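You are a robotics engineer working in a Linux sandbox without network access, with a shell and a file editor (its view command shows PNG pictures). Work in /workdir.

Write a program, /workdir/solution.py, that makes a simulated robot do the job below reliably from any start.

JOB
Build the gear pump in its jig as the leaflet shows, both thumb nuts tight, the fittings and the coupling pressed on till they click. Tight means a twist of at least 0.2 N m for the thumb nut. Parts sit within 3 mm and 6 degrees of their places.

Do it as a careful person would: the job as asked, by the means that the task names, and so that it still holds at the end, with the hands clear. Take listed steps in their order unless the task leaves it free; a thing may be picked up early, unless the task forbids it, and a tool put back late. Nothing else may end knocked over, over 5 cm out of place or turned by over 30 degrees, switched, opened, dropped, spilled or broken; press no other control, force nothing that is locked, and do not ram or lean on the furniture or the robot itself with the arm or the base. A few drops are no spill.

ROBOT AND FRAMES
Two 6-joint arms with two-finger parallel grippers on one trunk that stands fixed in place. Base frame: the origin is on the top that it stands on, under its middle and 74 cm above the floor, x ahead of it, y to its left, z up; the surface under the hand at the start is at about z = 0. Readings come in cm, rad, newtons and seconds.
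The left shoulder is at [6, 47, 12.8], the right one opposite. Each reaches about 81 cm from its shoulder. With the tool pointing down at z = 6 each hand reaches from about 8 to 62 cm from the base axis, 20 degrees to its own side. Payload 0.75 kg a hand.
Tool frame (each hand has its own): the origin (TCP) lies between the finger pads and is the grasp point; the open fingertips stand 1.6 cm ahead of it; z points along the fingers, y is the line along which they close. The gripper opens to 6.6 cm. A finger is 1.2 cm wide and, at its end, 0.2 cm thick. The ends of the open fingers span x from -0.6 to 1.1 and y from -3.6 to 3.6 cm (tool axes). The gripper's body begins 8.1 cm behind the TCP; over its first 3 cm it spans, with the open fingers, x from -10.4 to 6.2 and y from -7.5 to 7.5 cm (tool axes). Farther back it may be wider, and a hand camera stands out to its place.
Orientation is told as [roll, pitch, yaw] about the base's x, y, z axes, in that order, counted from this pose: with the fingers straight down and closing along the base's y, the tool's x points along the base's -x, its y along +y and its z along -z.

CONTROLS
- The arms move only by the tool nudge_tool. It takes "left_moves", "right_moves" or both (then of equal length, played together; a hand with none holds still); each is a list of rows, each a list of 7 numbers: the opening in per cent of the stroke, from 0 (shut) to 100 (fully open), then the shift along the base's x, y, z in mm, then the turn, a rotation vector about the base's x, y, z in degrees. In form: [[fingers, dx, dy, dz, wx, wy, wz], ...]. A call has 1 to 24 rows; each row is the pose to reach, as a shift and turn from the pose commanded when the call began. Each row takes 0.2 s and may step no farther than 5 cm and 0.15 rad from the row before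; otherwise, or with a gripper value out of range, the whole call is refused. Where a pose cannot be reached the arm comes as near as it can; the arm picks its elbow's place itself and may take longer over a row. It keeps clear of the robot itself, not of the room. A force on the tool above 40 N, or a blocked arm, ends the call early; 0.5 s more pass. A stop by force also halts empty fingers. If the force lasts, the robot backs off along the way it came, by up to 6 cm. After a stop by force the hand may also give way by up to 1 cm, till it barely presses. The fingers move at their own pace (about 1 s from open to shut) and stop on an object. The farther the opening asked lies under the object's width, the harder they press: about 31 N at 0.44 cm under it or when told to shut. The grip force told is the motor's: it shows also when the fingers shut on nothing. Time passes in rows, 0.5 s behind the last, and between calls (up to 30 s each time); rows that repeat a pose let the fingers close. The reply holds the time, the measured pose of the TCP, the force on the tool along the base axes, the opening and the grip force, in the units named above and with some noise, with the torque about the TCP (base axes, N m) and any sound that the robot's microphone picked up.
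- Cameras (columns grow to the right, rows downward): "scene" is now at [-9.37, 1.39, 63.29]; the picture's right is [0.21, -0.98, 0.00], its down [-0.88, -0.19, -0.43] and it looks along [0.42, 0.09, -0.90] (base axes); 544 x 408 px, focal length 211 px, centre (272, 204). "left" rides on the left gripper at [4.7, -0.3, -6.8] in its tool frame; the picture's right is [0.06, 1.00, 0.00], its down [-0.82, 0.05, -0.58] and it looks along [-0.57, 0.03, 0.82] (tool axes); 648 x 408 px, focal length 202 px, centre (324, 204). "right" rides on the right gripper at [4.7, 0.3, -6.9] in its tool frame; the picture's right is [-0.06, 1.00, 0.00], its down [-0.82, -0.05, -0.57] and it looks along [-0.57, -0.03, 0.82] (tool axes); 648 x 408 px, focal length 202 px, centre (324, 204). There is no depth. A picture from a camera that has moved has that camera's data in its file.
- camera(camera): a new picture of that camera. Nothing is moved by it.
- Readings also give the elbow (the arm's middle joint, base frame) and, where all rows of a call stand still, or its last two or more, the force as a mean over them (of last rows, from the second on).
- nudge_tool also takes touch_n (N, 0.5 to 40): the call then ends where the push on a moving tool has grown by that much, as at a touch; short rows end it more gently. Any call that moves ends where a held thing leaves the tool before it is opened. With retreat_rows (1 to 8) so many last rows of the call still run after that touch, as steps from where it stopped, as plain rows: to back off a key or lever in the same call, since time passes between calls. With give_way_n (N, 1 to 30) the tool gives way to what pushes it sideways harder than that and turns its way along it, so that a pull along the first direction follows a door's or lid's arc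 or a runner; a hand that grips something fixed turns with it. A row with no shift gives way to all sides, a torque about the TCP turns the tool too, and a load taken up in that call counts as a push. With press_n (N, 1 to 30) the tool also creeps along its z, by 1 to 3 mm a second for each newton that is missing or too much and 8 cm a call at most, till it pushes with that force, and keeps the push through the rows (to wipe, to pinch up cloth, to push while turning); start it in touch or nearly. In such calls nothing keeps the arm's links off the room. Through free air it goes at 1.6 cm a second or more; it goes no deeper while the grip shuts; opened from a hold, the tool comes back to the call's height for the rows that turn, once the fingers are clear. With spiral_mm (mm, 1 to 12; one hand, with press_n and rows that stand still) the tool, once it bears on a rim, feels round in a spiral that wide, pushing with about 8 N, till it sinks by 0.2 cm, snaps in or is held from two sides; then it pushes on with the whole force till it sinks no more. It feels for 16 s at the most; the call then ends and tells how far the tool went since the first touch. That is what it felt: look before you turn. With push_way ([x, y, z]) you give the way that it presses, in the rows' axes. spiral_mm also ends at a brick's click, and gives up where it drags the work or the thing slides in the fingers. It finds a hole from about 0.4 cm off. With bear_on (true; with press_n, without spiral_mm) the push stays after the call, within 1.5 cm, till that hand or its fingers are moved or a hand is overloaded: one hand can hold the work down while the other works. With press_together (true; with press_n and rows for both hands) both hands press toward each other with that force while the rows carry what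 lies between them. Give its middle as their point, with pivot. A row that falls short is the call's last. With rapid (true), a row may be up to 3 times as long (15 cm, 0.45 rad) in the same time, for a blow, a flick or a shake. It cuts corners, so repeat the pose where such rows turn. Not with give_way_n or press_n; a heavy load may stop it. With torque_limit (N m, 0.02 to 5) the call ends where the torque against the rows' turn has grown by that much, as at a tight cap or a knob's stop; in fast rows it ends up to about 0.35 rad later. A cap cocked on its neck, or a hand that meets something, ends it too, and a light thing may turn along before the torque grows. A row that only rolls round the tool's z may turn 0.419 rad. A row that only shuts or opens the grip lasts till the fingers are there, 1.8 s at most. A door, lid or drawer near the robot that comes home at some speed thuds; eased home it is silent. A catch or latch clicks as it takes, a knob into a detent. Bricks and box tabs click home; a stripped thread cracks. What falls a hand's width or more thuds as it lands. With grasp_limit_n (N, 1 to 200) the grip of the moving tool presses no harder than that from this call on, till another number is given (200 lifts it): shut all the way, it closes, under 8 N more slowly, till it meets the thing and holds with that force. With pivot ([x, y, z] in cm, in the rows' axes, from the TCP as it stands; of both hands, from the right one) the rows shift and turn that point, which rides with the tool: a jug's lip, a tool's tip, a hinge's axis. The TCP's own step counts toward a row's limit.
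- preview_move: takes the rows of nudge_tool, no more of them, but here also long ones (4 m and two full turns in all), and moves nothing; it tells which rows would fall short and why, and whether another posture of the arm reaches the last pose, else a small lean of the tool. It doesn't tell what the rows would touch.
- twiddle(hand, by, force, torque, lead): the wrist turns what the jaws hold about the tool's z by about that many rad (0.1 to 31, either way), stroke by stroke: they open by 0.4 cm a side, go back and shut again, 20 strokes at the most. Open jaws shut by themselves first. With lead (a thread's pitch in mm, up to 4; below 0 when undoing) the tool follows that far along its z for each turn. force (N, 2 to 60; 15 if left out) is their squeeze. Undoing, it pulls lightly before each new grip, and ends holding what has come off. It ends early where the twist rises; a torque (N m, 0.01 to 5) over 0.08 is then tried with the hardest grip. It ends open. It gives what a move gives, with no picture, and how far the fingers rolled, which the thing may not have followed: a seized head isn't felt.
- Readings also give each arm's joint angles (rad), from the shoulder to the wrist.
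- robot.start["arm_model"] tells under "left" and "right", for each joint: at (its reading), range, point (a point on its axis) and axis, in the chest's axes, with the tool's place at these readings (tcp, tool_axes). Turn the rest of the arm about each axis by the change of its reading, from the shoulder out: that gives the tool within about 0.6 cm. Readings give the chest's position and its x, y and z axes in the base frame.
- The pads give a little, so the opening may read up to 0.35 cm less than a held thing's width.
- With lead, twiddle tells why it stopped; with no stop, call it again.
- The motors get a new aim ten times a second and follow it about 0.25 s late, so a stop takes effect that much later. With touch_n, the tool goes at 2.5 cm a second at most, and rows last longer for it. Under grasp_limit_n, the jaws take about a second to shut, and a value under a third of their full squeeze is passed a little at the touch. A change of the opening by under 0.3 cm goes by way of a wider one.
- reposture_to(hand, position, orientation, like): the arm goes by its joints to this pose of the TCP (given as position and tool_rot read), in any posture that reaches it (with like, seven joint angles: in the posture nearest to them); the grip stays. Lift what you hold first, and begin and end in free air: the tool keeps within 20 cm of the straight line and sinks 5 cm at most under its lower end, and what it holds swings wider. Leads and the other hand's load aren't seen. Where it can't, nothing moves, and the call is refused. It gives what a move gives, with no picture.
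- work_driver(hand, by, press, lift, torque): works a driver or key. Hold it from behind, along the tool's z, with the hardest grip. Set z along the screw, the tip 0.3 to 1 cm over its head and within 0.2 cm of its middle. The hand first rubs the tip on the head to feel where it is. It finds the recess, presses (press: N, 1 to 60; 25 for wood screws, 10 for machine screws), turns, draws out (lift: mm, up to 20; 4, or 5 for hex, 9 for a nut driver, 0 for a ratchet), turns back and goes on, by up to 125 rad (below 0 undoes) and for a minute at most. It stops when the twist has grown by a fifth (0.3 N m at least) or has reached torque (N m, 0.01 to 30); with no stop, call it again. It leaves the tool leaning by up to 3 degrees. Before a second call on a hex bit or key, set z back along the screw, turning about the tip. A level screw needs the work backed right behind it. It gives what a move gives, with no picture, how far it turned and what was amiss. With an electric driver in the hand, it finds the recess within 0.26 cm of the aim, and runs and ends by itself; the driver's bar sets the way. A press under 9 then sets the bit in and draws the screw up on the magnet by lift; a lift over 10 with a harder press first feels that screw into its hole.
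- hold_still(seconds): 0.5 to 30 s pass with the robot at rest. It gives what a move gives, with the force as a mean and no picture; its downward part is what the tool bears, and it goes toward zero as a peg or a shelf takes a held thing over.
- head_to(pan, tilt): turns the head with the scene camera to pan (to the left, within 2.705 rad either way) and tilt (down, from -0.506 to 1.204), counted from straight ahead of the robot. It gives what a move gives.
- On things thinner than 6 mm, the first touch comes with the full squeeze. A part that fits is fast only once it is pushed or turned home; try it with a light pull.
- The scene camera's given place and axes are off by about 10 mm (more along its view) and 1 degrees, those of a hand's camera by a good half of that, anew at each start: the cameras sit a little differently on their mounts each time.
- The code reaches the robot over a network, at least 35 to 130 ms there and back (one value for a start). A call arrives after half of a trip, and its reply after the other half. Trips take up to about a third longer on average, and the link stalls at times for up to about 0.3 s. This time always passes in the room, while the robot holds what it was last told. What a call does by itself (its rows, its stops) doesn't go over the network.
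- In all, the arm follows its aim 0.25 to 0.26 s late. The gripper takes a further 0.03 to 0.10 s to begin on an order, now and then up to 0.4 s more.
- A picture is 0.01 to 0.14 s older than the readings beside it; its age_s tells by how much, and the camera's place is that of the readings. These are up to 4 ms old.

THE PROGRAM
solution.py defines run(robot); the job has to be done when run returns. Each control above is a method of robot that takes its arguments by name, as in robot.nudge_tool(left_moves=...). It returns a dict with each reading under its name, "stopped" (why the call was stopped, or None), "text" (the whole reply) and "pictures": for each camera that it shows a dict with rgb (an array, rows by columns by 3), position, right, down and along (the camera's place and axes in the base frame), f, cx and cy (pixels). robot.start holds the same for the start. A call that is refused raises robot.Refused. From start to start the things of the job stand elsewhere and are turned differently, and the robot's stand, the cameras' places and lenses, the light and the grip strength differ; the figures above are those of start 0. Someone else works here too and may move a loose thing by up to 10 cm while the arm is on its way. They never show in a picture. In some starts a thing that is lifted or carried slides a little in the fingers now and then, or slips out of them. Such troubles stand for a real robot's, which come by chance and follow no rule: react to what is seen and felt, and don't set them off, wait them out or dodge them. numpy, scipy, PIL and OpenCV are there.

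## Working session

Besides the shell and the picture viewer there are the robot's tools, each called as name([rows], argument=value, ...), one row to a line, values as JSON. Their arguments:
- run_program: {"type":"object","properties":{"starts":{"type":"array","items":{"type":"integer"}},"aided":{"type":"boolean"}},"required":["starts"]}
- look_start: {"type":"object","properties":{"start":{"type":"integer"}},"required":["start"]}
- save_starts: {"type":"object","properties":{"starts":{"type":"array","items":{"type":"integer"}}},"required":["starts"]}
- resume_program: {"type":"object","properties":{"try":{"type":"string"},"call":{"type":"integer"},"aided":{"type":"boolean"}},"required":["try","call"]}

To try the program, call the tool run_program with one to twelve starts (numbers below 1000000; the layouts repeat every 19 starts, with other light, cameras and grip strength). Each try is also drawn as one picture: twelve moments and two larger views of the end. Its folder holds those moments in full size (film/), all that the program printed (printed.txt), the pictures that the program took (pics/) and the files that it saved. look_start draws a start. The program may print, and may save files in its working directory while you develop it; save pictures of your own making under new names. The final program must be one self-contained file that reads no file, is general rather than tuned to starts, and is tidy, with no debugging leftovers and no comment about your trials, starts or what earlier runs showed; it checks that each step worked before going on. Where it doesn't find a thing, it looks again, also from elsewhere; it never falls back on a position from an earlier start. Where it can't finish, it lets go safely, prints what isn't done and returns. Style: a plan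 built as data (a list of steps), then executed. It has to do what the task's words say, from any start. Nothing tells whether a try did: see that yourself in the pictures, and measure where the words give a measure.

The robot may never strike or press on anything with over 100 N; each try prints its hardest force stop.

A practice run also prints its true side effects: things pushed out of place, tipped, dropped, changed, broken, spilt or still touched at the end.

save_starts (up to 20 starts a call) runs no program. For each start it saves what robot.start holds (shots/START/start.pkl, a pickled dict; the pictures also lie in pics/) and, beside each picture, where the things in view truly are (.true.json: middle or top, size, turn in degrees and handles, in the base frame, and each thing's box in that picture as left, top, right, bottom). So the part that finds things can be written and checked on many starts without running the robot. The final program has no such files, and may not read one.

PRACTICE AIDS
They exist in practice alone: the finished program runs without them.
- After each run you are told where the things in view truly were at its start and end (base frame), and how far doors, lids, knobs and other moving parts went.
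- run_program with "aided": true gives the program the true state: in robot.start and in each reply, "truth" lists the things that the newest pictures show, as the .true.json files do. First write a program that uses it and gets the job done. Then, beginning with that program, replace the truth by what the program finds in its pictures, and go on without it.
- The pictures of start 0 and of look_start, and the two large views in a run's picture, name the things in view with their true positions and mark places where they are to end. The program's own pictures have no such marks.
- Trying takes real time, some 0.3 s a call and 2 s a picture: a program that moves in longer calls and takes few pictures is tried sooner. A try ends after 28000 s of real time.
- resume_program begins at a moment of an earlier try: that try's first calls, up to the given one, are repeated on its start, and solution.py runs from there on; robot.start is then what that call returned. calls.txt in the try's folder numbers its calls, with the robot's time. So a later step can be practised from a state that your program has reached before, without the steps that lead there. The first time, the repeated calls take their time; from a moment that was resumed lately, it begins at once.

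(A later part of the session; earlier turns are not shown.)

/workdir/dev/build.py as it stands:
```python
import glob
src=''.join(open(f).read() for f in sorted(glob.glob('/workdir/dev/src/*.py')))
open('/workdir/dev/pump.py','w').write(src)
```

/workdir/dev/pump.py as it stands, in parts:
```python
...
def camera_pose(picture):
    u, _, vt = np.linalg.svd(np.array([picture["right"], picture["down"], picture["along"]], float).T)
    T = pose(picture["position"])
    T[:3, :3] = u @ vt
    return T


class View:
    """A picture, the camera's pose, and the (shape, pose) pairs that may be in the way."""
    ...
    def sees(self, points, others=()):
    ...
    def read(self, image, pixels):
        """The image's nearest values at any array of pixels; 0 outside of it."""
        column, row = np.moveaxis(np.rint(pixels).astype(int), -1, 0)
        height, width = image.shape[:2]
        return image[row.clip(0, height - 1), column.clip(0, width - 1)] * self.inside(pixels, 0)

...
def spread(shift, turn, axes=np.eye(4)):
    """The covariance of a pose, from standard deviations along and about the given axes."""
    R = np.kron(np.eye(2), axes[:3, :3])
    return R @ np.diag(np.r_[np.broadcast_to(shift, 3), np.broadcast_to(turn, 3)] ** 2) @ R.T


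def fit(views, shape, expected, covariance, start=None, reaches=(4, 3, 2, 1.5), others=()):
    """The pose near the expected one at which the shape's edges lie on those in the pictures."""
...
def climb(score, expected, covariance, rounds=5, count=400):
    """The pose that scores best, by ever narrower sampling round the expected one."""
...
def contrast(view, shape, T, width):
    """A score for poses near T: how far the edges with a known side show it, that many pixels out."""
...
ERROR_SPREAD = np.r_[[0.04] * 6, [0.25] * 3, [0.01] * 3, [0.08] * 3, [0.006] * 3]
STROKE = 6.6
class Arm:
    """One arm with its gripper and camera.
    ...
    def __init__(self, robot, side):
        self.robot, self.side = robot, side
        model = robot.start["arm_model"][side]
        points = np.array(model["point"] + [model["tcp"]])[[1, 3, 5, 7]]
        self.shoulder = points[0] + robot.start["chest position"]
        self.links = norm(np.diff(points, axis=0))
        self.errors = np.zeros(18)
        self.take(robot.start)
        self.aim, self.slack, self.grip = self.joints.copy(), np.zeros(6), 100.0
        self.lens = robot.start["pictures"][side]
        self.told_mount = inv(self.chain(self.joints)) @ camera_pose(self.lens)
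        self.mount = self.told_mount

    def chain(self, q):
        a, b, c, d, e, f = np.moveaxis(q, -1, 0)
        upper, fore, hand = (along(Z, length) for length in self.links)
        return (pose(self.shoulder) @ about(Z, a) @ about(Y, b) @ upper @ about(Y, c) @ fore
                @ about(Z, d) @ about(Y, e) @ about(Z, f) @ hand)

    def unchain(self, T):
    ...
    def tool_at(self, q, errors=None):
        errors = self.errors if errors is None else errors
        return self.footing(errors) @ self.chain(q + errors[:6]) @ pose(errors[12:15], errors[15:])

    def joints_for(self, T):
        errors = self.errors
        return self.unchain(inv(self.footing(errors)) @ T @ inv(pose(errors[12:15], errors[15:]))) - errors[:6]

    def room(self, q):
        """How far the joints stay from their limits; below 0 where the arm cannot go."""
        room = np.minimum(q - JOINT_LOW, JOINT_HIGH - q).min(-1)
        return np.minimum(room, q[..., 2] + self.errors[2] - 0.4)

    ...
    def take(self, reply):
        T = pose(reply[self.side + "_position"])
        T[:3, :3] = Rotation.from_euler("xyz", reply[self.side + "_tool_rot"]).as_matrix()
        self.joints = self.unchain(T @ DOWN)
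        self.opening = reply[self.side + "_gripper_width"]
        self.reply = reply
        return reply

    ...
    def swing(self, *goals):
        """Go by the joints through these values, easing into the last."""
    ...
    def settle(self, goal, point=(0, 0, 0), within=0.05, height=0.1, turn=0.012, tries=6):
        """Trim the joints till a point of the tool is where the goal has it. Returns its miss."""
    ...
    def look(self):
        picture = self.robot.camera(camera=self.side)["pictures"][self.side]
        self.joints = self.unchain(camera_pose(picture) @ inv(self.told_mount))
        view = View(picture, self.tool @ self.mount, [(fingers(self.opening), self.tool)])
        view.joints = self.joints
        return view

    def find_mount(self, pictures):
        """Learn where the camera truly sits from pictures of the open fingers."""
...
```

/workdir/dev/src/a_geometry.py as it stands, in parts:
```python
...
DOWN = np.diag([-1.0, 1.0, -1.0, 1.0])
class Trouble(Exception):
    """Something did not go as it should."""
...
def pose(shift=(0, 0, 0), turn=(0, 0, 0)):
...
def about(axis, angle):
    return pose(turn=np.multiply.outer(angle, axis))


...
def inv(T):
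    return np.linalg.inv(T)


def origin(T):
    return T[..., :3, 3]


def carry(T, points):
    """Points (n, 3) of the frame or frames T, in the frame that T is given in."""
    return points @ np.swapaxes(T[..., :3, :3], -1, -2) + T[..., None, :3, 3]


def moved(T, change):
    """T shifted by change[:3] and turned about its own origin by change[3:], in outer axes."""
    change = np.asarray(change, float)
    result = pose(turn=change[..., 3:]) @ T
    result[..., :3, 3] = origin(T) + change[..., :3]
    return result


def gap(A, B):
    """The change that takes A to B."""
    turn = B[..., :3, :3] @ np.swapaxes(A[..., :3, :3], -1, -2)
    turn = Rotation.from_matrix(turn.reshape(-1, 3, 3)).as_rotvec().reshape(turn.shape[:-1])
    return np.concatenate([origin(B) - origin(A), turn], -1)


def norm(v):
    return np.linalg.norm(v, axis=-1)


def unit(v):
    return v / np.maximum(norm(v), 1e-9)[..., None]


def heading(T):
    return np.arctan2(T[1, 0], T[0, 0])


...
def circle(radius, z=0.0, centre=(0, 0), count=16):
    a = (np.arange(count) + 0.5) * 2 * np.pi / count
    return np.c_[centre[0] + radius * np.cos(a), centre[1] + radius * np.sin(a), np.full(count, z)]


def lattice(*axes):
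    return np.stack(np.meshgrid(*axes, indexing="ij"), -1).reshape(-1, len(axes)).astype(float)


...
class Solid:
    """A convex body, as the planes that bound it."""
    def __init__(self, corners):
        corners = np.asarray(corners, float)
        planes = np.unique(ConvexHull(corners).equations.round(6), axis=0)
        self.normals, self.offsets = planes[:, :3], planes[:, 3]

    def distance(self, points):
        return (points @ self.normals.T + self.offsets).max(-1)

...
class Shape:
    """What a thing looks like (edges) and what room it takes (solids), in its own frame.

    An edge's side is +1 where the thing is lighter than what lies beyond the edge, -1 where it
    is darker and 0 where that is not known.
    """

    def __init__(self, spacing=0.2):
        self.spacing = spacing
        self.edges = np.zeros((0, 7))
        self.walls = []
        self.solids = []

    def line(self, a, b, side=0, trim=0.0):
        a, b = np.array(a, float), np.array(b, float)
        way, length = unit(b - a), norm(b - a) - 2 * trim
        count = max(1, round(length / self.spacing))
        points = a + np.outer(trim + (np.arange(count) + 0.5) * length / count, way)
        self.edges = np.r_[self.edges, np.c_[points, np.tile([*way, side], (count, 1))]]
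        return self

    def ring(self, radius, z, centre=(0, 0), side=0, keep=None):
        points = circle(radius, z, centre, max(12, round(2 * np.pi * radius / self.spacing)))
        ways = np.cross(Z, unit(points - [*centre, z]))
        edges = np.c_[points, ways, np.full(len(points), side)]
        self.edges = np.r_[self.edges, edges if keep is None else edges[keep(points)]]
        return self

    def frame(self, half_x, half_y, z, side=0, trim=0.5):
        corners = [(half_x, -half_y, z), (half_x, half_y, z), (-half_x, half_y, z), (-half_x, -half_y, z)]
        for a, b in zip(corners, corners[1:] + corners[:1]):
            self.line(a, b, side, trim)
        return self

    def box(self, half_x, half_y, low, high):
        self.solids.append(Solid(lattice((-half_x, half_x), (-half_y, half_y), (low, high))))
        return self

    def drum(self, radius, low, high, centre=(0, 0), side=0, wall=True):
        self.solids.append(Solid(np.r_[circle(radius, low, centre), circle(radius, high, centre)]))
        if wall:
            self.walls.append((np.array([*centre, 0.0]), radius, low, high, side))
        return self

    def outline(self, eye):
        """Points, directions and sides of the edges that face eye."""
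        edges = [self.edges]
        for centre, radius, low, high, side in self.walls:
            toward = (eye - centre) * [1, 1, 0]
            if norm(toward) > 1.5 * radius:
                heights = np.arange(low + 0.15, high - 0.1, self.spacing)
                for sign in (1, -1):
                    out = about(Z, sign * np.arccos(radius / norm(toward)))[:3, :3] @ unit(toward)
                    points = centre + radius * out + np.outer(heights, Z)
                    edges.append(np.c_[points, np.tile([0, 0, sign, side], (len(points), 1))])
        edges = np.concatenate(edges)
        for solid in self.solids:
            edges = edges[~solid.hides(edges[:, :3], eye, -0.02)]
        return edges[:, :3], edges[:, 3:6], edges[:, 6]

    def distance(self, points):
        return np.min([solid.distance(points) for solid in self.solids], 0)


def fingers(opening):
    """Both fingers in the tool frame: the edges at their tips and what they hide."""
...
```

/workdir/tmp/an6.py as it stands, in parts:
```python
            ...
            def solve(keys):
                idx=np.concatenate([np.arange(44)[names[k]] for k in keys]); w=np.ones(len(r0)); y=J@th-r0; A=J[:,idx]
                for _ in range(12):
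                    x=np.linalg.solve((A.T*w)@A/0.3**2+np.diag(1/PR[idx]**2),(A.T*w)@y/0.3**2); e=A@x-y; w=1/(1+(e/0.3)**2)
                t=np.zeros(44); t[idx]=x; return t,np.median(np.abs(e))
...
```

View /workdir/tmp/a.png

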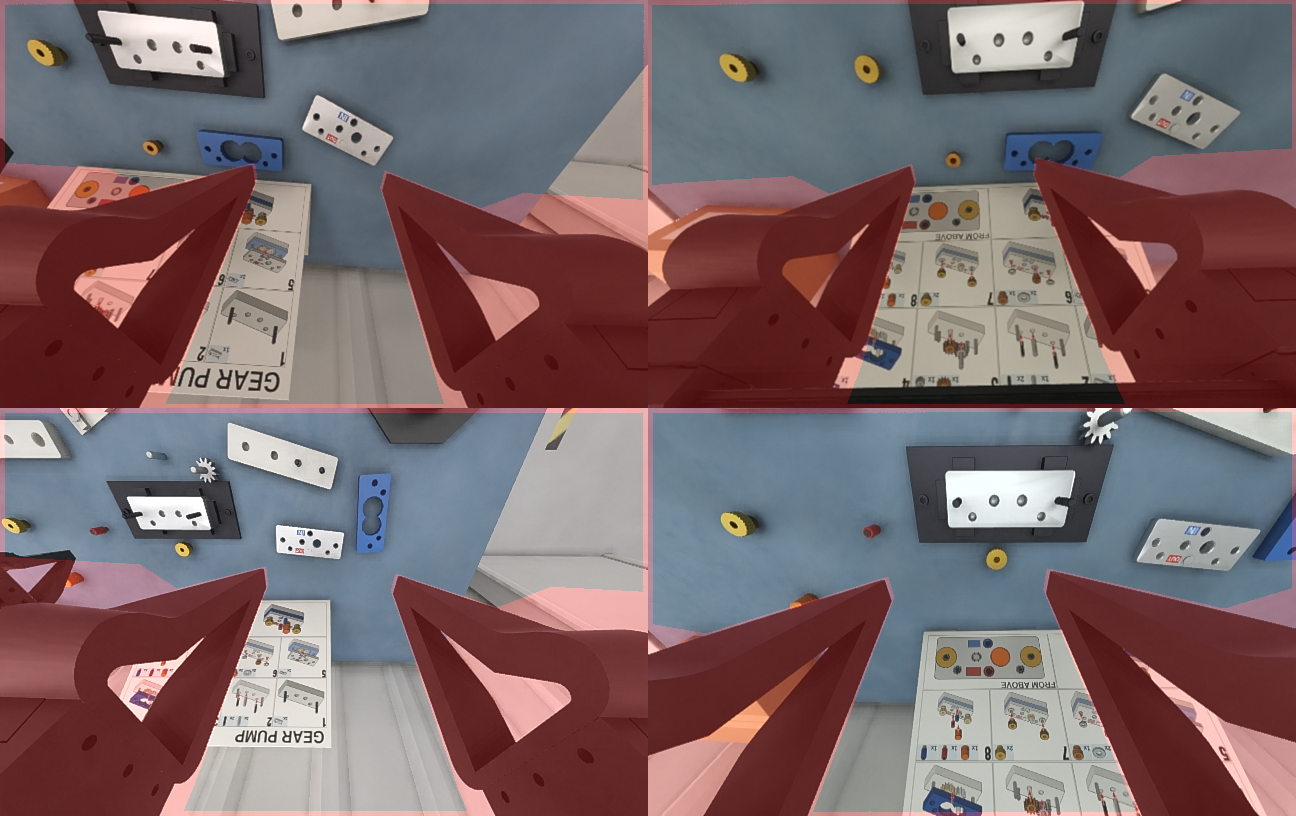

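```bash
cd /workdir/dev/src && python - <<'E'
s=open('a_geometry.py').read()
s=s.replace('''        corners = np.asarray(corners, float)
        planes = np.unique(ConvexHull(corners).equations.round(6), axis=0)''','''        self.corners = np.asarray(corners, float)
        planes = np.unique(ConvexHull(self.corners).equations.round(6), axis=0)''')
s=s.replace('''    is darker and 0 where that is not known.
''','''    is darker and 0 where that is not known. A faint edge counts only where it is an outline.
''')
s=s.replace("np.zeros((0, 7))","np.zeros((0, 8))")
s=s.replace("def line(self, a, b, side=0, trim=0.0):","def line(self, a, b, side=0, trim=0.0, faint=False):").replace("np.tile([*way, side], (count, 1))","np.tile([*way, side, faint], (count, 1))")
s=s.replace("side=0, keep=None):","side=0, faint=False):").replace('''        edges = np.c_[points, ways, np.full(len(points), side)]
        self.edges = np.r_[self.edges, edges if keep is None else edges[keep(points)]]
''','''        self.edges = np.r_[self.edges, np.c_[points, ways, np.tile([side, faint], (len(points), 1))]]
''')
s=s.replace("z, side=0, trim=0.5):","z, side=0, trim=0.5, faint=False):").replace("self.line(a, b, side, trim)","self.line(a, b, side, trim, faint)")
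s=s.replace('''        edges = [self.edges]
''','''        facing = ((eye - self.edges[:, :3]) * np.cross(self.edges[:, 3:6], Z)).sum(1) > 0
        edges = [self.edges[~facing | (self.edges[:, 7] == 0), :7]]
''')
open('a_geometry.py','w').write(s)
s=open('d_arm.py').read()
s=s.replace('''        self.errors = np.zeros(18)
        self.take(robot.start)''','''        self.errors, self.offsets = np.zeros(18), [np.zeros(6)]
        self.take(robot.start)''')
s=s.replace('''        self.joints = self.unchain(T @ DOWN)
''','''        self.told = T @ DOWN
        self.joints = self.unchain(self.told @ moved(pose(), np.median(self.offsets, 0)))
''')
s=s.replace("inv(self.chain(self.joints)) @ camera_pose(self.lens)","inv(self.told) @ camera_pose(self.lens)")
s=s.replace('''        self.joints = self.unchain(camera_pose(picture) @ inv(self.told_mount))
''','''        told = camera_pose(picture) @ inv(self.told_mount)
        self.offsets.append(gap(pose(), inv(self.told) @ told))
        self.joints = self.unchain(told)
''')
open('d_arm.py','w').write(s)
E
cat > c_parts.py <<'E'


# ---------------------------------------------------------------- the things on the bench

STUDS = [(0, 5.4), (0, -5.4)]
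DOWEL_HOLES = [(1.6, 3.9), (1.6, -3.9)]
DRIVE_HOLE, IDLER_HOLE = (0, 1.52), (0, -1.52)
PLATE_TOP, BASE_TOP = 0.8, 3.0


def jig_shape():
    """The jig with the pump's base in it. The dowel holes lie toward x."""
    shape = Shape(0.3).box(5, 11, 0, PLATE_TOP).box(2.7, 6.7, PLATE_TOP, BASE_TOP)
    shape.frame(5, 11, PLATE_TOP, side=-1, faint=True).frame(5, 11, 0, side=-1).frame(2.7, 6.7, BASE_TOP, side=1)
    for centre in STUDS:
        shape.drum(0.42, BASE_TOP, 6.7, centre, wall=False)
    for centre in DOWEL_HOLES:
        shape.ring(0.49, BASE_TOP, centre, side=-1)
    for centre in (DRIVE_HOLE, IDLER_HOLE):
        shape.ring(0.59, BASE_TOP, centre, side=-1)
    return shape


def hull(corners):
    shape = Shape()
    shape.solids.append(Solid(corners))
    return shape


def hand_points(opening):
    """Points all over the gripper, in the tool frame."""
    points = [lattice((-3.2, 0, 3.2), np.linspace(-7.5, 7.5, 7), (-8.1, -11.5)),
              lattice((3.5, 6.3), (-1.3, 1.3), (-5.8, -8.5)),
              lattice((-10.4, -8, -5), (-2.5, 0, 2.5), (-10, -12.5, -15)),
              circle(3.5, -16, count=8), circle(3.5, -21, count=8)]
    for z in (1.85, 1.4, 0.9, 0.3, -0.4, -1.2, -2, -3, -4, -5.5):
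        back, front, inner, outer = (np.interp(-z, (-1.9, 2, 4, 5.5), values) for values in (
            (-0.2, -1.6, -2.3, -2.9), (0.8, 1.6, 3.3, 3.8), (0, 0.4, 0.6, 0.75), (0.2, 1.85, 2.8, 3.3)))
        sides = opening / 2 + np.linspace(inner, outer, 2 if z > 0 else 3)
        points.append(lattice(np.linspace(back, front, 4), np.r_[sides, -sides], [z]))
    return np.concatenate(points)


def clearance(poses, points, obstacles, enough=4.0):
    """For each pose, how far the points that it carries stay from the (shape, pose) obstacles."""
    world = carry(poses, points)
    least = np.full(world.shape[:-1], float(enough))
    for shape, T in obstacles:
        corners = carry(T, np.concatenate([solid.corners for solid in shape.solids]))
        near = ((world > corners.min(0) - enough) & (world < corners.max(0) + enough)).all(-1)
        if near.any():
            least[near] = np.minimum(least[near], shape.distance(carry(inv(T), world[near])))
    return least.min(-1)


JIG = jig_shape()
MAST = hull(np.r_[circle(5.5), circle(5.5, 12), circle(5, 45, (-7, 0))])
ARM_FOOT = Shape().drum(12, 0, 2.5).drum(8, 0, 16)
LEAFLET = hull(np.r_[lattice((0, 19.3), (-21, 21), [0]), lattice([13.4], (-21, 21), [26.5])])
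CARTON = Shape().box(7, 10, 0, 11)
E
cat > e_bench.py <<'E'


# ---------------------------------------------------------------- the bench

class Bench:
    """The robot's arms and what it knows of the things before it."""

    def __init__(self, robot):
        self.robot = robot
        self.arms = [Arm(robot, side) for side in ("left", "right")]
        self.furniture = [(MAST, pose())] + [(ARM_FOOT, pose(arm.shoulder * [1, 1, 0])) for arm in self.arms]
        self.jig = pose()
        self.sightings = []
        self.load = {arm: np.zeros((0, 3)) for arm in self.arms}

    def obstacles(self):
        return self.furniture + [(JIG, self.jig)]

    # ------------------------------------------------------------ getting about

    def raised(self, arm, q, height):
        """Joints that hold the tool as q does but that high, nearer to the shoulder if need be."""
        T = arm.tool_at(q)
        inward = unit((arm.shoulder - origin(T)) * [1, 1, 0])
        poses = pose(Z * max(0, height - T[2, 3]) + np.outer(np.arange(14), inward)) @ T
        options = arm.joints_for(poses)
        good = (arm.room(options) > 0) & (np.abs(options[:, 5] - q[5]) < 1)
        return options[np.argmax(good)] if good.any() else q

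    def travel(self, arm, goal):
        """Go to these joint values by the shortest of a few routes that keeps clear of everything."""
        points = np.r_[hand_points(arm.opening)[::2], self.load[arm]]
        obstacles, start = self.obstacles(), arm.joints

        def leeway(joints):
            poses = arm.tool_at(joints)
            return np.minimum(clearance(poses, points, obstacles), carry(poses, points)[..., 2].min(-1))

        routes = [[goal]]
        for height in (12, 16, 21):
            up, over = self.raised(arm, start, height), self.raised(arm, goal, height)
            middle = (up + over) / 2
            inner = arm.joints_for(pose(np.r_[24, arm.shoulder[1] * 0.4, height + 3]) @ DOWN)
            routes += [[up, goal], [over, goal], [up, over, goal], [up, np.r_[inner[:5], middle[5]], over, goal]]
        ends, merits = leeway(np.array([start, goal])), []
        for route in routes:
            stops = [start, *route]
            joints = np.concatenate([np.linspace(a, b, 3 + int(25 * np.abs(b - a).max())) for a, b in zip(stops, stops[1:])])
            way = origin(arm.tool_at(joints))
            wanted = np.minimum(ends[0] + 0.3 * norm(way - way[0]), ends[1] + 0.3 * norm(way - way[-1])) - 0.2
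            merits.append((leeway(joints) - np.minimum(wanted, 3)).min())
            if merits[-1] >= 0:
                break
        if not arm.swing(*routes[np.argmax(merits)]):
            raise Trouble(f"the {arm.side} arm was stopped on its way")

    def park(self, arm):
        goal = arm.joints_for(pose((33, arm.shoulder[1], 25)) @ DOWN)
        if np.abs(goal - arm.joints)[:5].max() > 0.15:
            self.travel(arm, np.r_[goal[:5], np.clip(arm.joints[5], -1.6, 1.6)])

    # ------------------------------------------------------------ calibration

    def jig_misses(self, arm, joints, seen, values):
        """How far the jig, seen from the tool at these joints, lies from where the values have it."""
        return gap(pose((*values[18:20], 0), Z * values[20]), arm.tool_at(joints, values[:18]) @ seen)

    def jig_slopes(self, arm, joints, seen):
        values = np.r_[arm.errors, self.jig[:2, 3], heading(self.jig)]
        misses = self.jig_misses(arm, joints, seen, values)
        slopes = [self.jig_misses(arm, joints, seen, values + 1e-5 * step) - misses for step in np.eye(21)]
        return misses, np.stack(slopes, -1) / 1e-5

    def learn(self, arm, view, found):
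        """Add a sighting of the jig and work out both arms' errors and the jig's place anew."""
        blur = spread(0.05, 0.002)
        weight = inv(np.eye(6) + found.information @ blur) @ found.information
        self.sightings.append((arm, view.joints, inv(view.camera @ inv(arm.mount)) @ found.pose, weight))
        prior = np.r_[ERROR_SPREAD, ERROR_SPREAD, 3, 3, 0.3] ** -2.0
        for _ in range(3):
            normal = np.diag(prior)
            pull = -prior * np.r_[self.arms[0].errors, self.arms[1].errors, 0, 0, 0]
            for index, each in enumerate(self.arms):
                own = [sighting[1:] for sighting in self.sightings if sighting[0] is each]
                if own:
                    joints, seen, weights = map(np.array, zip(*own))
                    misses, slopes = self.jig_slopes(each, joints, seen)
                    weights = weights / (1 + np.einsum("ni,nij,nj->n", misses, weights, misses) / 30)[:, None, None] ** (_ > 1)
                    columns = np.r_[18 * index + np.arange(18), 36, 37, 38]
                    normal[np.ix_(columns, columns)] += np.einsum("nia,nij,njb->ab", slopes, weights, slopes, optimize=True)
                    pull[columns] -= np.einsum("nia,nij,nj->a", slopes, weights, misses)
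            change = np.linalg.solve(normal, pull)
            for index, each in enumerate(self.arms):
                each.errors = each.errors + change[18 * index:18 * index + 18]
            self.jig = moved(self.jig, np.r_[change[36:38], 0, 0, 0, change[38]])
        self.covariance = inv(normal)

    def doubt(self, arm):
        """The covariance of this arm's errors and of the jig's place."""
        if not self.sightings:
            return np.diag(np.r_[ERROR_SPREAD, 1.5, 1.5, 0.05] ** 2)
        columns = np.r_[18 * self.arms.index(arm) + np.arange(18), 36, 37, 38]
        return self.covariance[np.ix_(columns, columns)]

    def outlooks(self, arm):
        """Joints from which this arm's camera has the whole jig in sight."""
        random, count = np.random.default_rng(0), 2500
        places = origin(self.jig) + random.uniform((-24, -30, 13), (10, 30, 22), (count, 3))
        poses = pose(places, random.uniform(-0.4, 0.4, (count, 3)) * [1, 1, 0]) @ about(Z, random.uniform(-np.pi, np.pi, count)) @ DOWN
        joints = arm.joints_for(poses)
        keep = (arm.room(joints) > 0.05) & (np.abs(joints[:, 3]) < 0.7) & (norm(places - origin(self.jig)) < 30)
        poses, joints = poses[keep], joints[keep]
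        marks = carry(inv(poses) @ self.jig, lattice((-4, 0, 4), (-9, -3, 3, 9), [1.5]))
        view = View(arm.lens, arm.mount, [(fingers(STROKE), pose())])
        seen = view.sees(marks.reshape(-1, 3)).reshape(len(poses), -1).mean(1)
        keep = (seen > 0.9) & (clearance(poses, hand_points(STROKE)[::2], self.obstacles(), 5) > 4.5)
        return joints[keep]

    def calibrate(self, arm, looks=7):
        joints = self.outlooks(arm)
        blur, done = spread(0.08, 0.004), 0
        for _ in range(2 * looks):
            poses = arm.tool_at(joints)
            slopes = self.jig_slopes(arm, joints, inv(poses) @ self.jig)[1]
            gain = np.linalg.slogdet(slopes @ self.doubt(arm) @ np.swapaxes(slopes, 1, 2) + blur)[1]
            gain -= 0.25 * np.abs(joints - arm.joints).max(1)
            if not done:
                gain = -norm((origin(poses @ arm.mount) - origin(self.jig))[:, :2])
            choice = np.argmax(gain)
            self.travel(arm, joints[choice])
            joints = np.delete(joints, choice, 0)
            view = arm.look()
            slopes = self.jig_slopes(arm, view.joints, inv(arm.tool) @ self.jig)[1]
            covariance = slopes @ self.doubt(arm) @ slopes.T + 2 * blur
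            start = climb(contrast(view, JIG, self.jig, 6 if not done else 3), self.jig, covariance, count=400 if done else 1500)
            found = fit([view], JIG, self.jig, 4 * covariance, start, (6, 4, 3, 2, 1.5))
            if found.support > 0.55 and found.count > 100:
                self.learn(arm, view, found)
                done += 1
            if done == looks:
                return
        raise Trouble(f"the {arm.side} camera could not make out the jig")
E
cd /workdir && python dev/build.py && cat > dev/rig.py <<'E'
"""Logging proxy for development."""
import pickle,time,sys,os,numpy as np
class Proxy:
    def __init__(s,robot):
        s._r=robot; s.start=robot.start; s.Refused=robot.Refused; s.truth={}; s.n=0; s.f=open('log.pk','wb'); s.tag=''
        s._note(robot.start); pickle.dump(('start',{},robot.start,''),s.f)
    def _note(s,r):
        if r.get('truth'): s.now=r['truth']
    def __getattr__(s,name):
        fn=getattr(s._r,name)
        def call(**kw):
            s.n+=1
            r=fn(**kw); s._note(r); s.last=r
            pickle.dump((name,kw,r,s.tag),s.f); s.f.flush()
            return r
        return call
def load(d):
    L=[]; f=open(d+'/log.pk','rb')
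    while True:
        try: L.append(pickle.load(f))
        except Exception: return L
LOG=None
def say(*a):
    global LOG
    if LOG is None: LOG=open('dbg.txt','w')
    print(*a,file=LOG,flush=True)
np.set_printoptions(precision=2,suppress=True,linewidth=200)
E
cat > solution.py <<'E'
import sys; sys.path.insert(0,'/workdir/dev')
import pump, rig, pickle, time
from pump import *
from rig import say
def run(robot):
    robot=rig.Proxy(robot); b=Bench(robot); truth={}
    def note():
        for t in robot.now: truth[(t['name'],round(t['centre'][0]),round(t['centre'][1]))]=t
    def get(n): return [t for k,t in truth.items() if k[0]==n]
    note(); b.jig=pose((*get('pump base')[0]['centre'][:2],0))
    for a in b.arms: b.park(a)
    robot.head_to(pan=0.0,tilt=1.1); robot.tag='scene'; robot.camera(camera='scene'); note()
    t=get('pump leaflet')[0]; b.furniture.append((LEAFLET,pose((*t['centre'][:2],0),Z*np.radians(t['yaw']+90))@pose((-9.65,0,0))))
    for t in get('pump carton'): b.furniture.append((CARTON,pose((*t['centre'][:2],0),Z*np.radians(t['yaw']+90))))
    true_jig=b.jig.copy(); b.jig=moved(b.jig,[0.8,-0.9,0,0,0,0.03])
    f0=pump.fit
    def fit2(*a,**k):
        r=f0(*a,**k); say('  fit',gap(a[2],r.pose)*[10,10,10,57,57,57],'support %.2f'%r.support,r.count); return r
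    pump.fit=fit2
    for a in b.arms:
        robot.tag='mount'; say(a.side,a.find_mount([a.lens,robot.camera(camera=a.side)['pictures'][a.side]]))
        robot.tag='calib'; t0=time.process_time(); b.calibrate(a,9); b.park(a)
        say('cpu',time.process_time()-t0,'errors',a.errors[:6]*1000,a.errors[6:]*np.tile([10,10,10,1000,1000,1000],2),'jig',gap(true_jig,b.jig))
    for a in b.arms: say('errors',a.errors[:6]*1000,a.errors[6:]*np.tile([10,10,10,1000,1000,1000],2)); say(np.array(a.offsets)*[10,10,10,1000,1000,1000])
    shift=b.jig@inv(true_jig)
    for k,t in truth.items():
        if 'leaflet' in k[0] or 'carton' in k[0] or 'base' in k[0]: continue
        b.furniture.append((Shape().box(t['size'][0]/2,t['size'][1]/2,0,t['foot_top_z'][1]),shift@pose((*t['centre'][:2],0),Z*np.radians(t['yaw']))))
    views=[]; seen=set()
    for a in b.arms:
        for k,t in sorted(truth.items(),key=lambda x:x[0][2]):
            if any(w in k[0] for w in('leaflet','carton','base','block','rest')) or k[0] in seen: continue
            p=carry(shift,np.array([[*t['centre'][:2],t['foot_top_z'][1]]]))[0]
            if (p[1]>0)!=(a.side=='left'): continue
            seen.add(k[0])
            yaws=np.arange(24)*np.pi/12; pts=hand_points(6.6); last=None
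            for tag,lean,off in (('high',0,(-3,0,-9)),('low',0,(0,0,-3.2)),('side',-0.55,(0.5,0,-4.5))):
                T=pose(p)@about(Z,yaws)@DOWN@about(Y,lean)@pose(off); q=a.joints_for(T)
                ok=(a.room(q)>0)&(clearance(T,pts,b.obstacles())>1.0)&(carry(T,pts)[...,2].min(1)>2)
                if not ok.any(): continue
                i=np.argmin(np.abs(q-a.joints).max(1)+100*~ok)
                robot.tag=f'{k[0]}|{tag}'
                if tag=='high' or last is None: b.travel(a,q[i])
                else:
                    b.travel(a,a.joints_for(pose(Z*2)@T[i])); a.line(T[i]); n=robot.n; m0=gap(a.tool,T[i]); m=a.settle(T[i],(0,0,3))
                    say(robot.tag,'first',m0*[10,10,10,57,57,57],'then',m*[10,10,10,57,57,57],robot.n-n)
                v=a.look(); last=1
                views.append(dict(name=k[0],tag=tag,side=a.side,pic=robot.last['pictures'][a.side],camera=v.camera,tool=a.tool,truth=robot.now,p=p,t=t,shift=shift))
        b.park(a)
    pickle.dump(views,open('views.pkl','wb')); pickle.dump(dict(jig=b.jig,shift=shift,truth=truth,errors=[a.errors for a in b.arms],mounts=[a.mount for a in b.arms]),open('cal.pkl','wb'))
    print('done',robot.n,time.process_time())
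E
python - <<'E'
import sys,pickle,time; sys.path.insert(0,'/workdir/dev')
from pump import *
class R: pass
for s in (0,2,5):
    r=R(); r.start=pickle.load(open(f'/workdir/shots/{s}/start.pkl','rb'))
    b=Bench(r); b.jig=pose([(26.5,4,0),0,(36.5,-6,0),0,0,(26.5,-6,0)][s])
    for a in b.arms:
        t=time.time(); print(len(b.outlooks(a)),time.time()-t)
        a.swing=lambda *g:print('route',len(g)) or True
        t=time.time(); b.park(a); print(time.time()-t)
E
```

```text
206 0.13660430908203125
route 1
0.020531654357910156
174 0.11084103584289551
route 1
0.01987433433532715
102 0.06055951118469238
route 1
0.02028822898864746
248 0.10127592086791992
route 1
0.020650863647460938
117 0.08490657806396484
route 1
0.01937246322631836
258 0.12392401695251465
route 1
0.02054882049560547
```

run_program(starts=[1,9,16], aided=true)

```text
start 1: the program crashed; ended at 7 s after 4 calls; force stops 0; side effects: none; picture: runs/009_start1/film.png
truly, at the start (base frame, cm): dowel middle [21.8, 31.3, 2.3], turned -79.0 degrees; dowel middle [22.6, 27.3, 2.3], turned -79.0 degrees; drive gear middle [24.5, 41.2, 3.1], turned 176.0 degrees; idler gear middle [44.5, 33.7, 0.7], turned 118.0 degrees; gear housing middle [3.5, 16.1, 0.8], turned -135.0 degrees; pump cover middle [38.4, 19.7, 0.6], turned -92.0 degrees; flanged bush middle [30.9, 16.3, 1.0], turned -149.0 degrees; small washer middle [20.4, 0.6, 1.4], turned -84.0 degrees; small washer middle [20.9, -4.6, 1.4], turned -84.0 degrees; inlet fitting middle [17.5, 10.9, 1.6], turned -36.0 degrees; thumb nut middle [42.7, -18.7, 1.2], turned -67.0 degrees; thumb nut middle [28.6, -32.9, 1.2], turned -136.0 degrees; drive coupling middle [17.8, -37.6, 1.5], turned -44.0 degrees; pump base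 middle [31.5, -1.0, 3.8], turned -90.0 degrees; ribbed rest middle [20.7, -2.0, 0.6], turned -84.0 degrees; shaft block middle [23.0, 24.8, 0.9], turned -79.0 degrees
truly, at the end (base frame, cm): dowel middle [21.8, 31.3, 2.3], turned -79.0 degrees; dowel middle [22.6, 27.3, 2.3], turned -79.0 degrees; drive gear middle [24.5, 41.2, 3.1], turned 176.0 degrees; idler gear middle [44.5, 33.7, 0.7], turned 118.0 degrees; gear housing middle [3.5, 16.1, 0.8], turned -135.0 degrees; pump cover middle [38.4, 19.7, 0.6], turned -92.0 degrees; flanged bush middle [30.9, 16.3, 1.0], turned -149.0 degrees; small washer middle [20.4, 0.6, 1.4], turned -84.0 degrees; small washer middle [20.9, -4.6, 1.4], turned -84.0 degrees; inlet fitting middle [17.5, 10.9, 1.6], turned -36.0 degrees; thumb nut middle [42.7, -18.7, 1.2], turned -67.0 degrees; thumb nut middle [28.6, -32.9, 1.2], turned -136.0 degrees; drive coupling middle [17.8, -37.6, 1.5], turned -44.0 degrees; shaft block middle [23.0, 24.8, 0.9], turned -79.0 degrees; pump carton middle [60.5, -46.0, 5.5], turned -95.0 degrees; fitting block middle [21.0, -23.5, 0.9], turned -90.0 degrees
Traceback (most recent call last):
  File "solution.py", line 13, in run
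    t=get('pump leaflet')[0]; b.furniture.append((LEAFLET,pose((*t['centre'][:2],0),Z*np.radians(t['yaw']+90))@pose((-9.65,0,0))))
      ~~~~~~~~~~~~~~~~~~~^^^
IndexError: list index out of range

start 9: the program crashed; ended at 7 s after 4 calls; force stops 0; side effects: none; picture: runs/009_start9/film.png
truly, at the start (base frame, cm): dowel middle [25.6, 25.6, 2.3], turned -101.0 degrees; dowel middle [24.8, 21.7, 2.3], turned -101.0 degrees; idler axle middle [50.8, 2.0, 1.9], turned 15.0 degrees; drive gear middle [5.4, 13.8, 3.1], turned 27.0 degrees; idler gear middle [19.5, 3.9, 0.7], turned 153.0 degrees; gear housing middle [35.7, 17.9, 0.8], turned -94.0 degrees; pump cover middle [52.2, 20.4, 0.6], turned -176.0 degrees; flanged bush middle [28.1, 0.9, 1.0], turned -75.0 degrees; small washer middle [23.1, -11.6, 1.4], turned -67.0 degrees; inlet fitting middle [42.7, -36.3, 1.6], turned -91.0 degrees; outlet fitting middle [40.7, -20.7, 1.6], turned -164.0 degrees; thumb nut middle [45.5, -22.0, 1.2], turned 51.0 degrees; thumb nut middle [11.1, -27.7, 1.2], turned -143.0 degrees; drive coupling middle [50.0, -11.0, 1.5], turned -13.0 degrees; pump base middle [36.5, -6.0, 3.8], turned -90.0 degrees; ribbed rest middle [22.0, -9.2, 0.6], turned -67.0 degrees
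truly, at the end (base frame, cm): dowel middle [25.6, 25.6, 2.3], turned -101.0 degrees; dowel middle [24.8, 21.7, 2.3], turned -101.0 degrees; drive gear middle [5.4, 13.8, 3.1], turned 27.0 degrees; idler gear middle [19.5, 3.9, 0.7], turned 153.0 degrees; gear housing middle [35.7, 17.9, 0.8], turned -94.0 degrees; pump cover middle [52.2, 20.4, 0.6], turned -176.0 degrees; flanged bush middle [28.1, 0.9, 1.0], turned -75.0 degrees; small washer middle [23.1, -11.6, 1.4], turned -67.0 degrees; inlet fitting middle [42.7, -36.3, 1.6], turned -91.0 degrees; outlet fitting middle [40.7, -20.7, 1.6], turned -164.0 degrees; thumb nut middle [45.5, -22.0, 1.2], turned 51.0 degrees; thumb nut middle [11.1, -27.7, 1.2], turned -143.0 degrees; drive coupling middle [50.0, -11.0, 1.5], turned -13.0 degrees; fitting block middle [26.0, -28.5, 0.9], turned -90.0 degrees; shaft block middle [24.3, 19.2, 0.9], turned -101.0 degrees; pump carton middle [65.5, -51.0, 5.5], turned -95.0 degrees
Traceback (most recent call last):
  File "solution.py", line 13, in run
    t=get('pump leaflet')[0]; b.furniture.append((LEAFLET,pose((*t['centre'][:2],0),Z*np.radians(t['yaw']+90))@pose((-9.65,0,0))))
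      ~~~~~~~~~~~~~~~~~~~^^^
IndexError: list index out of range

start 16: the program ran to its end; ended at 346 s after 249 calls; force stops 0; side effects: none; picture: runs/009_start16/film.png
truly, at the start (base frame, cm): idler axle middle [12.6, 35.6, 1.9], turned 56.0 degrees; drive gear middle [30.6, 32.3, 3.1], turned -155.0 degrees; idler gear middle [6.8, 11.8, 0.7], turned -101.0 degrees; gear housing middle [25.4, 19.3, 0.8], turned -91.0 degrees; pump cover middle [35.4, 14.3, 0.6], turned -121.0 degrees; flanged bush middle [23.1, -20.8, 1.0], turned -24.0 degrees; small washer middle [13.0, -5.5, 1.4], turned -91.0 degrees; small washer middle [13.0, -10.7, 1.4], turned -91.0 degrees; inlet fitting middle [17.0, 1.8, 1.6], turned 84.0 degrees; outlet fitting middle [26.9, -37.4, 1.6], turned 104.0 degrees; thumb nut middle [28.7, -23.3, 1.2], turned -146.0 degrees; thumb nut middle [9.0, -26.1, 1.2], turned 140.0 degrees; drive coupling middle [34.4, -0.7, 1.5], turned 37.0 degrees; pump base middle [26.5, -6.0, 3.8], turned -90.0 degrees; pump leaflet middle [52.9, -10.4, 13.3], turned -91.0 degrees; shaft block middle [16.7, 18.4, 0.9], turned -96.0 degrees
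truly, at the end (base frame, cm): dowel middle [17.4, 24.9, 2.3], turned -96.0 degrees; idler axle middle [12.6, 35.6, 1.9], turned 56.0 degrees; drive gear middle [30.6, 32.3, 3.1], turned -155.0 degrees; idler gear middle [6.8, 11.8, 0.7], turned -101.0 degrees; gear housing middle [25.4, 19.3, 0.8], turned -91.0 degrees; pump cover middle [35.4, 14.3, 0.6], turned -121.0 degrees; flanged bush middle [23.1, -20.8, 1.0], turned -24.0 degrees; small washer middle [13.0, -5.5, 1.4], turned -91.0 degrees; small washer middle [13.0, -10.7, 1.4], turned -91.0 degrees; inlet fitting middle [17.0, 1.8, 1.6], turned 84.0 degrees; outlet fitting middle [26.9, -37.4, 1.6], turned 104.0 degrees; thumb nut middle [28.7, -23.3, 1.2], turned -146.0 degrees; thumb nut middle [9.0, -26.1, 1.2], turned 140.0 degrees; drive coupling middle [34.4, -0.7, 1.5], turned 37.0 degrees; pump carton middle [55.5, -51.0, 5.5], turned -95.0 degrees; fitting block middle [16.0, -28.5, 0.9], turned -90.0 degrees
done 249 18.538694907
```

```bash
cd /workdir; cat runs/009_start16/dbg.txt | cut -c1-200
```

```text
  fit [-4.35 -4.35 -3.54  0.49  0.28 -0.2 ] support 1.00 212
left True
  fit [-14.79   3.37  -0.26  -2.18   2.57   1.53] support 1.00 345
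  fit [ 4.34  2.2  -8.8   0.72 -0.98 -0.75] support 0.86 335
  fit [-1.72  0.9  -1.93 -0.71 -0.13 -0.17] support 0.85 315
  fit [-0.08  0.24  2.38  0.06  0.63  0.21] support 1.00 296
  fit [-0.16  1.25 -2.31  0.29  0.07 -0.09] support 1.00 346
  fit [-0.24  0.95  0.1   0.22  0.06  0.05] support 0.99 352
  fit [-0.58  0.28  1.36  0.11  0.21 -0.04] support 0.99 333
  fit [-0.92 -0.81 -1.21 -0.36 -0.13  0.31] support 0.95 272
  fit [ 0.49  1.01  0.89  0.09 -0.27 -0.09] support 0.94 311
cpu 4.512912275000001 errors [ 3.55  0.36 -0.6  29.25 11.37 52.56] [-0.   -0.    0.78  4.64 -4.78  0.22  0.1   0.61 -1.44  5.45 -1.66  1.18] jig [0.59 0.46 0.   0.   0.   0.01]
  fit [ 2.45  5.64  1.73 -0.44  0.01  0.09] support 0.98 212
right True
  fit [  6.63 -12.61  -2.57  -2.21  -1.57   2.18] support 1.00 278
  fit [-3.21  1.94  3.98  0.41 -0.26  0.27] support 1.00 347
  fit [ 2.31  0.6   0.92  0.16 -0.17  0.03] support 0.98 300
  fit [ 0.16  1.61  0.41  0.2  -0.72 -0.03] support 1.00 338
  fit [ 0.46  0.03  0.47 -0.19 -0.44 -0.03] support 1.00 404
  fit [-0.63 -0.58 -0.61  0.14  0.13  0.02] support 1.00 338
  fit [ 0.04 -0.65 -0.81 -0.12 -0.03 -0.02] support 1.00 353
  fit [ 0.53  0.27  0.32  0.02 -0.01  0.05] support 1.00 311
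  fit [ 0.13 -0.23 -0.06 -0.06 -0.23 -0.01] support 1.00 297
cpu 6.2187472569999995 errors [  3.42   5.49 -11.35  16.94 -15.9   50.85] [ 0.01 -0.47  1.09  2.77  1.84  0.21  0.6  -0.38 -0.97 -4.75 -0.03  1.14] jig [0.28 0.38 0.   0.   0.   0.01]
errors [-1.98  0.25 -0.54 29.25 11.37 52.6 ] [-0.01  0.47  0.77  4.66 -4.77 -0.12  0.1   0.61 -1.45  5.45 -1.65  1.18]
[[ 0.    0.    0.    0.    0.    0.  ]
 [ 0.11 -1.17 -0.26  0.1   1.03  0.46]
 [ 0.21  0.5  -0.15  0.36  1.77  0.03]
 [ 0.43  0.27  0.29  0.41  0.6   1.13]
 [-0.59 -0.35 -0.74 -0.47  0.81  0.03]
 [ 0.99 -0.08 -0.06 -0.3   1.04 -1.17]
 [ 1.41 -0.46 -0.14  1.01  1.73  0.31]
 [ 0.09 -1.25 -0.28 -0.66  1.02  0.95]
 [ 1.5  -0.19 -0.32  1.26  0.58 -0.98]
 [ 1.1  -0.27 -0.18 -1.68  1.92  1.33]]
errors [  3.42   5.49 -11.35  16.94 -15.9   50.85] [ 0.01 -0.47  1.09  2.77  1.84  0.21  0.6  -0.38 -0.97 -4.75 -0.03  1.14]
[[ 0.    0.    0.    0.    0.    0.  ]
 [-0.81  0.63  0.27  1.5   0.85 -3.97]
 [-0.12  0.05  0.12 -0.62  0.72 -0.29]
 [ 0.16  0.3  -0.15  0.45 -0.14 -1.2 ]
 [-0.2   0.01 -0.08  0.43 -0.1  -0.46]
 [-0.49  0.33  0.22  2.27  1.75 -0.14]
 [-0.6  -0.21 -0.09  2.51  2.25 -0.25]
 [-0.44  0.59  0.27  1.08 -0.54 -0.95]
 [-0.72  0.91  0.    1.54  1.83 -1.05]
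 [ 0.35  0.49  0.36  2.11 -0.08  0.77]]
inlet fitting|low first [-0.79  0.29 -2.91  0.31 -0.27 -0.28] then [ 0.12  0.61  3.71  0.27 -0.41  0.03] 6
inlet fitting|side first [ 0.15 -0.51 -1.65  0.04  0.22  0.52] then [-0.14  0.15  2.65  0.33 -0.19  0.27] 6
idler gear|low first [-0.14 -0.14 -0.24  0.12  0.31 -0.15] then [-0.3  -0.07 -0.24  0.12  0.31 -0.15] 0
idler gear|side first [ 0.36 -1.87  0.92 -0.26  0.33  0.12] then [-0.04 -0.27  2.33  0.63  0.78  0.22] 6
pump cover|low first [-0.21  0.88 -1.46  0.1   0.05  0.09] then [ 0.69 -0.76  4.04 -0.05 -0.38 -0.01] 6
pump cover|side first [ 0.32  0.63 -0.14 -0.14  0.18  0.15] then [-0.13 -0.06 -0.4  -0.5  -0.41 -0.28] 6
gear housing|low first [ 0.69 -0.09  1.17  0.09 -0.01 -0.02] then [-0.36 -1.38  3.12 -0.22  0.27 -0.47] 6
gear housing|side first [ 0.74 -0.44 -0.09 -0.24  0.01 -0.  ] then [-0.6   0.27  1.04  0.14  0.62 -0.06] 6
drive gear|low first [-0.38  1.13 -0.35  0.2  -0.09 -0.19] then [-0.16 -0.35  2.57  0.63 -0.26  0.07] 6
drive gear|side first [-0.89  0.91 -0.97 -0.05  0.02  0.03] then [-0.48  0.04 -0.02 -0.16 -0.03  0.  ] 1
idler axle|side first [ 0.89 -0.77 -0.03 -0.32 -0.23 -0.3 ] then [ 0.55 -0.69  0.73 -0.2   1.6   0.71] 6
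outlet fitting|low first [ 1.92  0.36  2.49  0.41 -0.39 -0.34] then [ 0.18 -0.01  4.45 -0.02  0.18  0.03] 6
outlet fitting|side first [ 1.96 -1.73 -2.45  0.03 -0.12 -0.82] then [-0.2  -0.76  1.74  0.4   0.19 -0.18] 6
thumb nut|low first [-0.98  2.31  2.26  0.62  0.05 -0.22] then [ 0.37  0.05  4.45 -0.01  0.75  0.15] 6
thumb nut|side first [-2.18  3.32  2.47  0.93  0.45 -0.06] then [-0.25 -0.66  2.09 -1.19  0.93 -0.07] 6
flanged bush|low first [-0.62 -0.78 -1.51 -0.33  0.34  0.13] then [ 0.76  0.14  1.24  0.07  0.33 -0.67] 6
flanged bush|side first [-0.27 -0.85 -0.52 -0.46  0.13 -0.05] then [-0.15  0.16  0.44 -0.21  0.18  0.01] 1
small washer|low first [ 1.16  0.28  0.04 -0.07 -0.23 -0.33] then [ 0.   -0.59  3.36 -0.34  0.59 -0.05] 6
small washer|side first [-1.49  0.35 -0.15  0.13 -0.12  0.14] then [ 0.52  0.35  1.08 -0.35  0.54  0.08] 6
drive coupling|low first [-1.61  0.3  -0.89 -0.16  0.61  0.1 ] then [ 1.07  1.45  2.03  1.04 -0.06  0.08] 6
drive coupling|side first [-0.86  0.39  0.03 -0.25  0.16 -0.15] then [-0.17 -0.38  2.02  0.38  1.11 -0.39] 6
```

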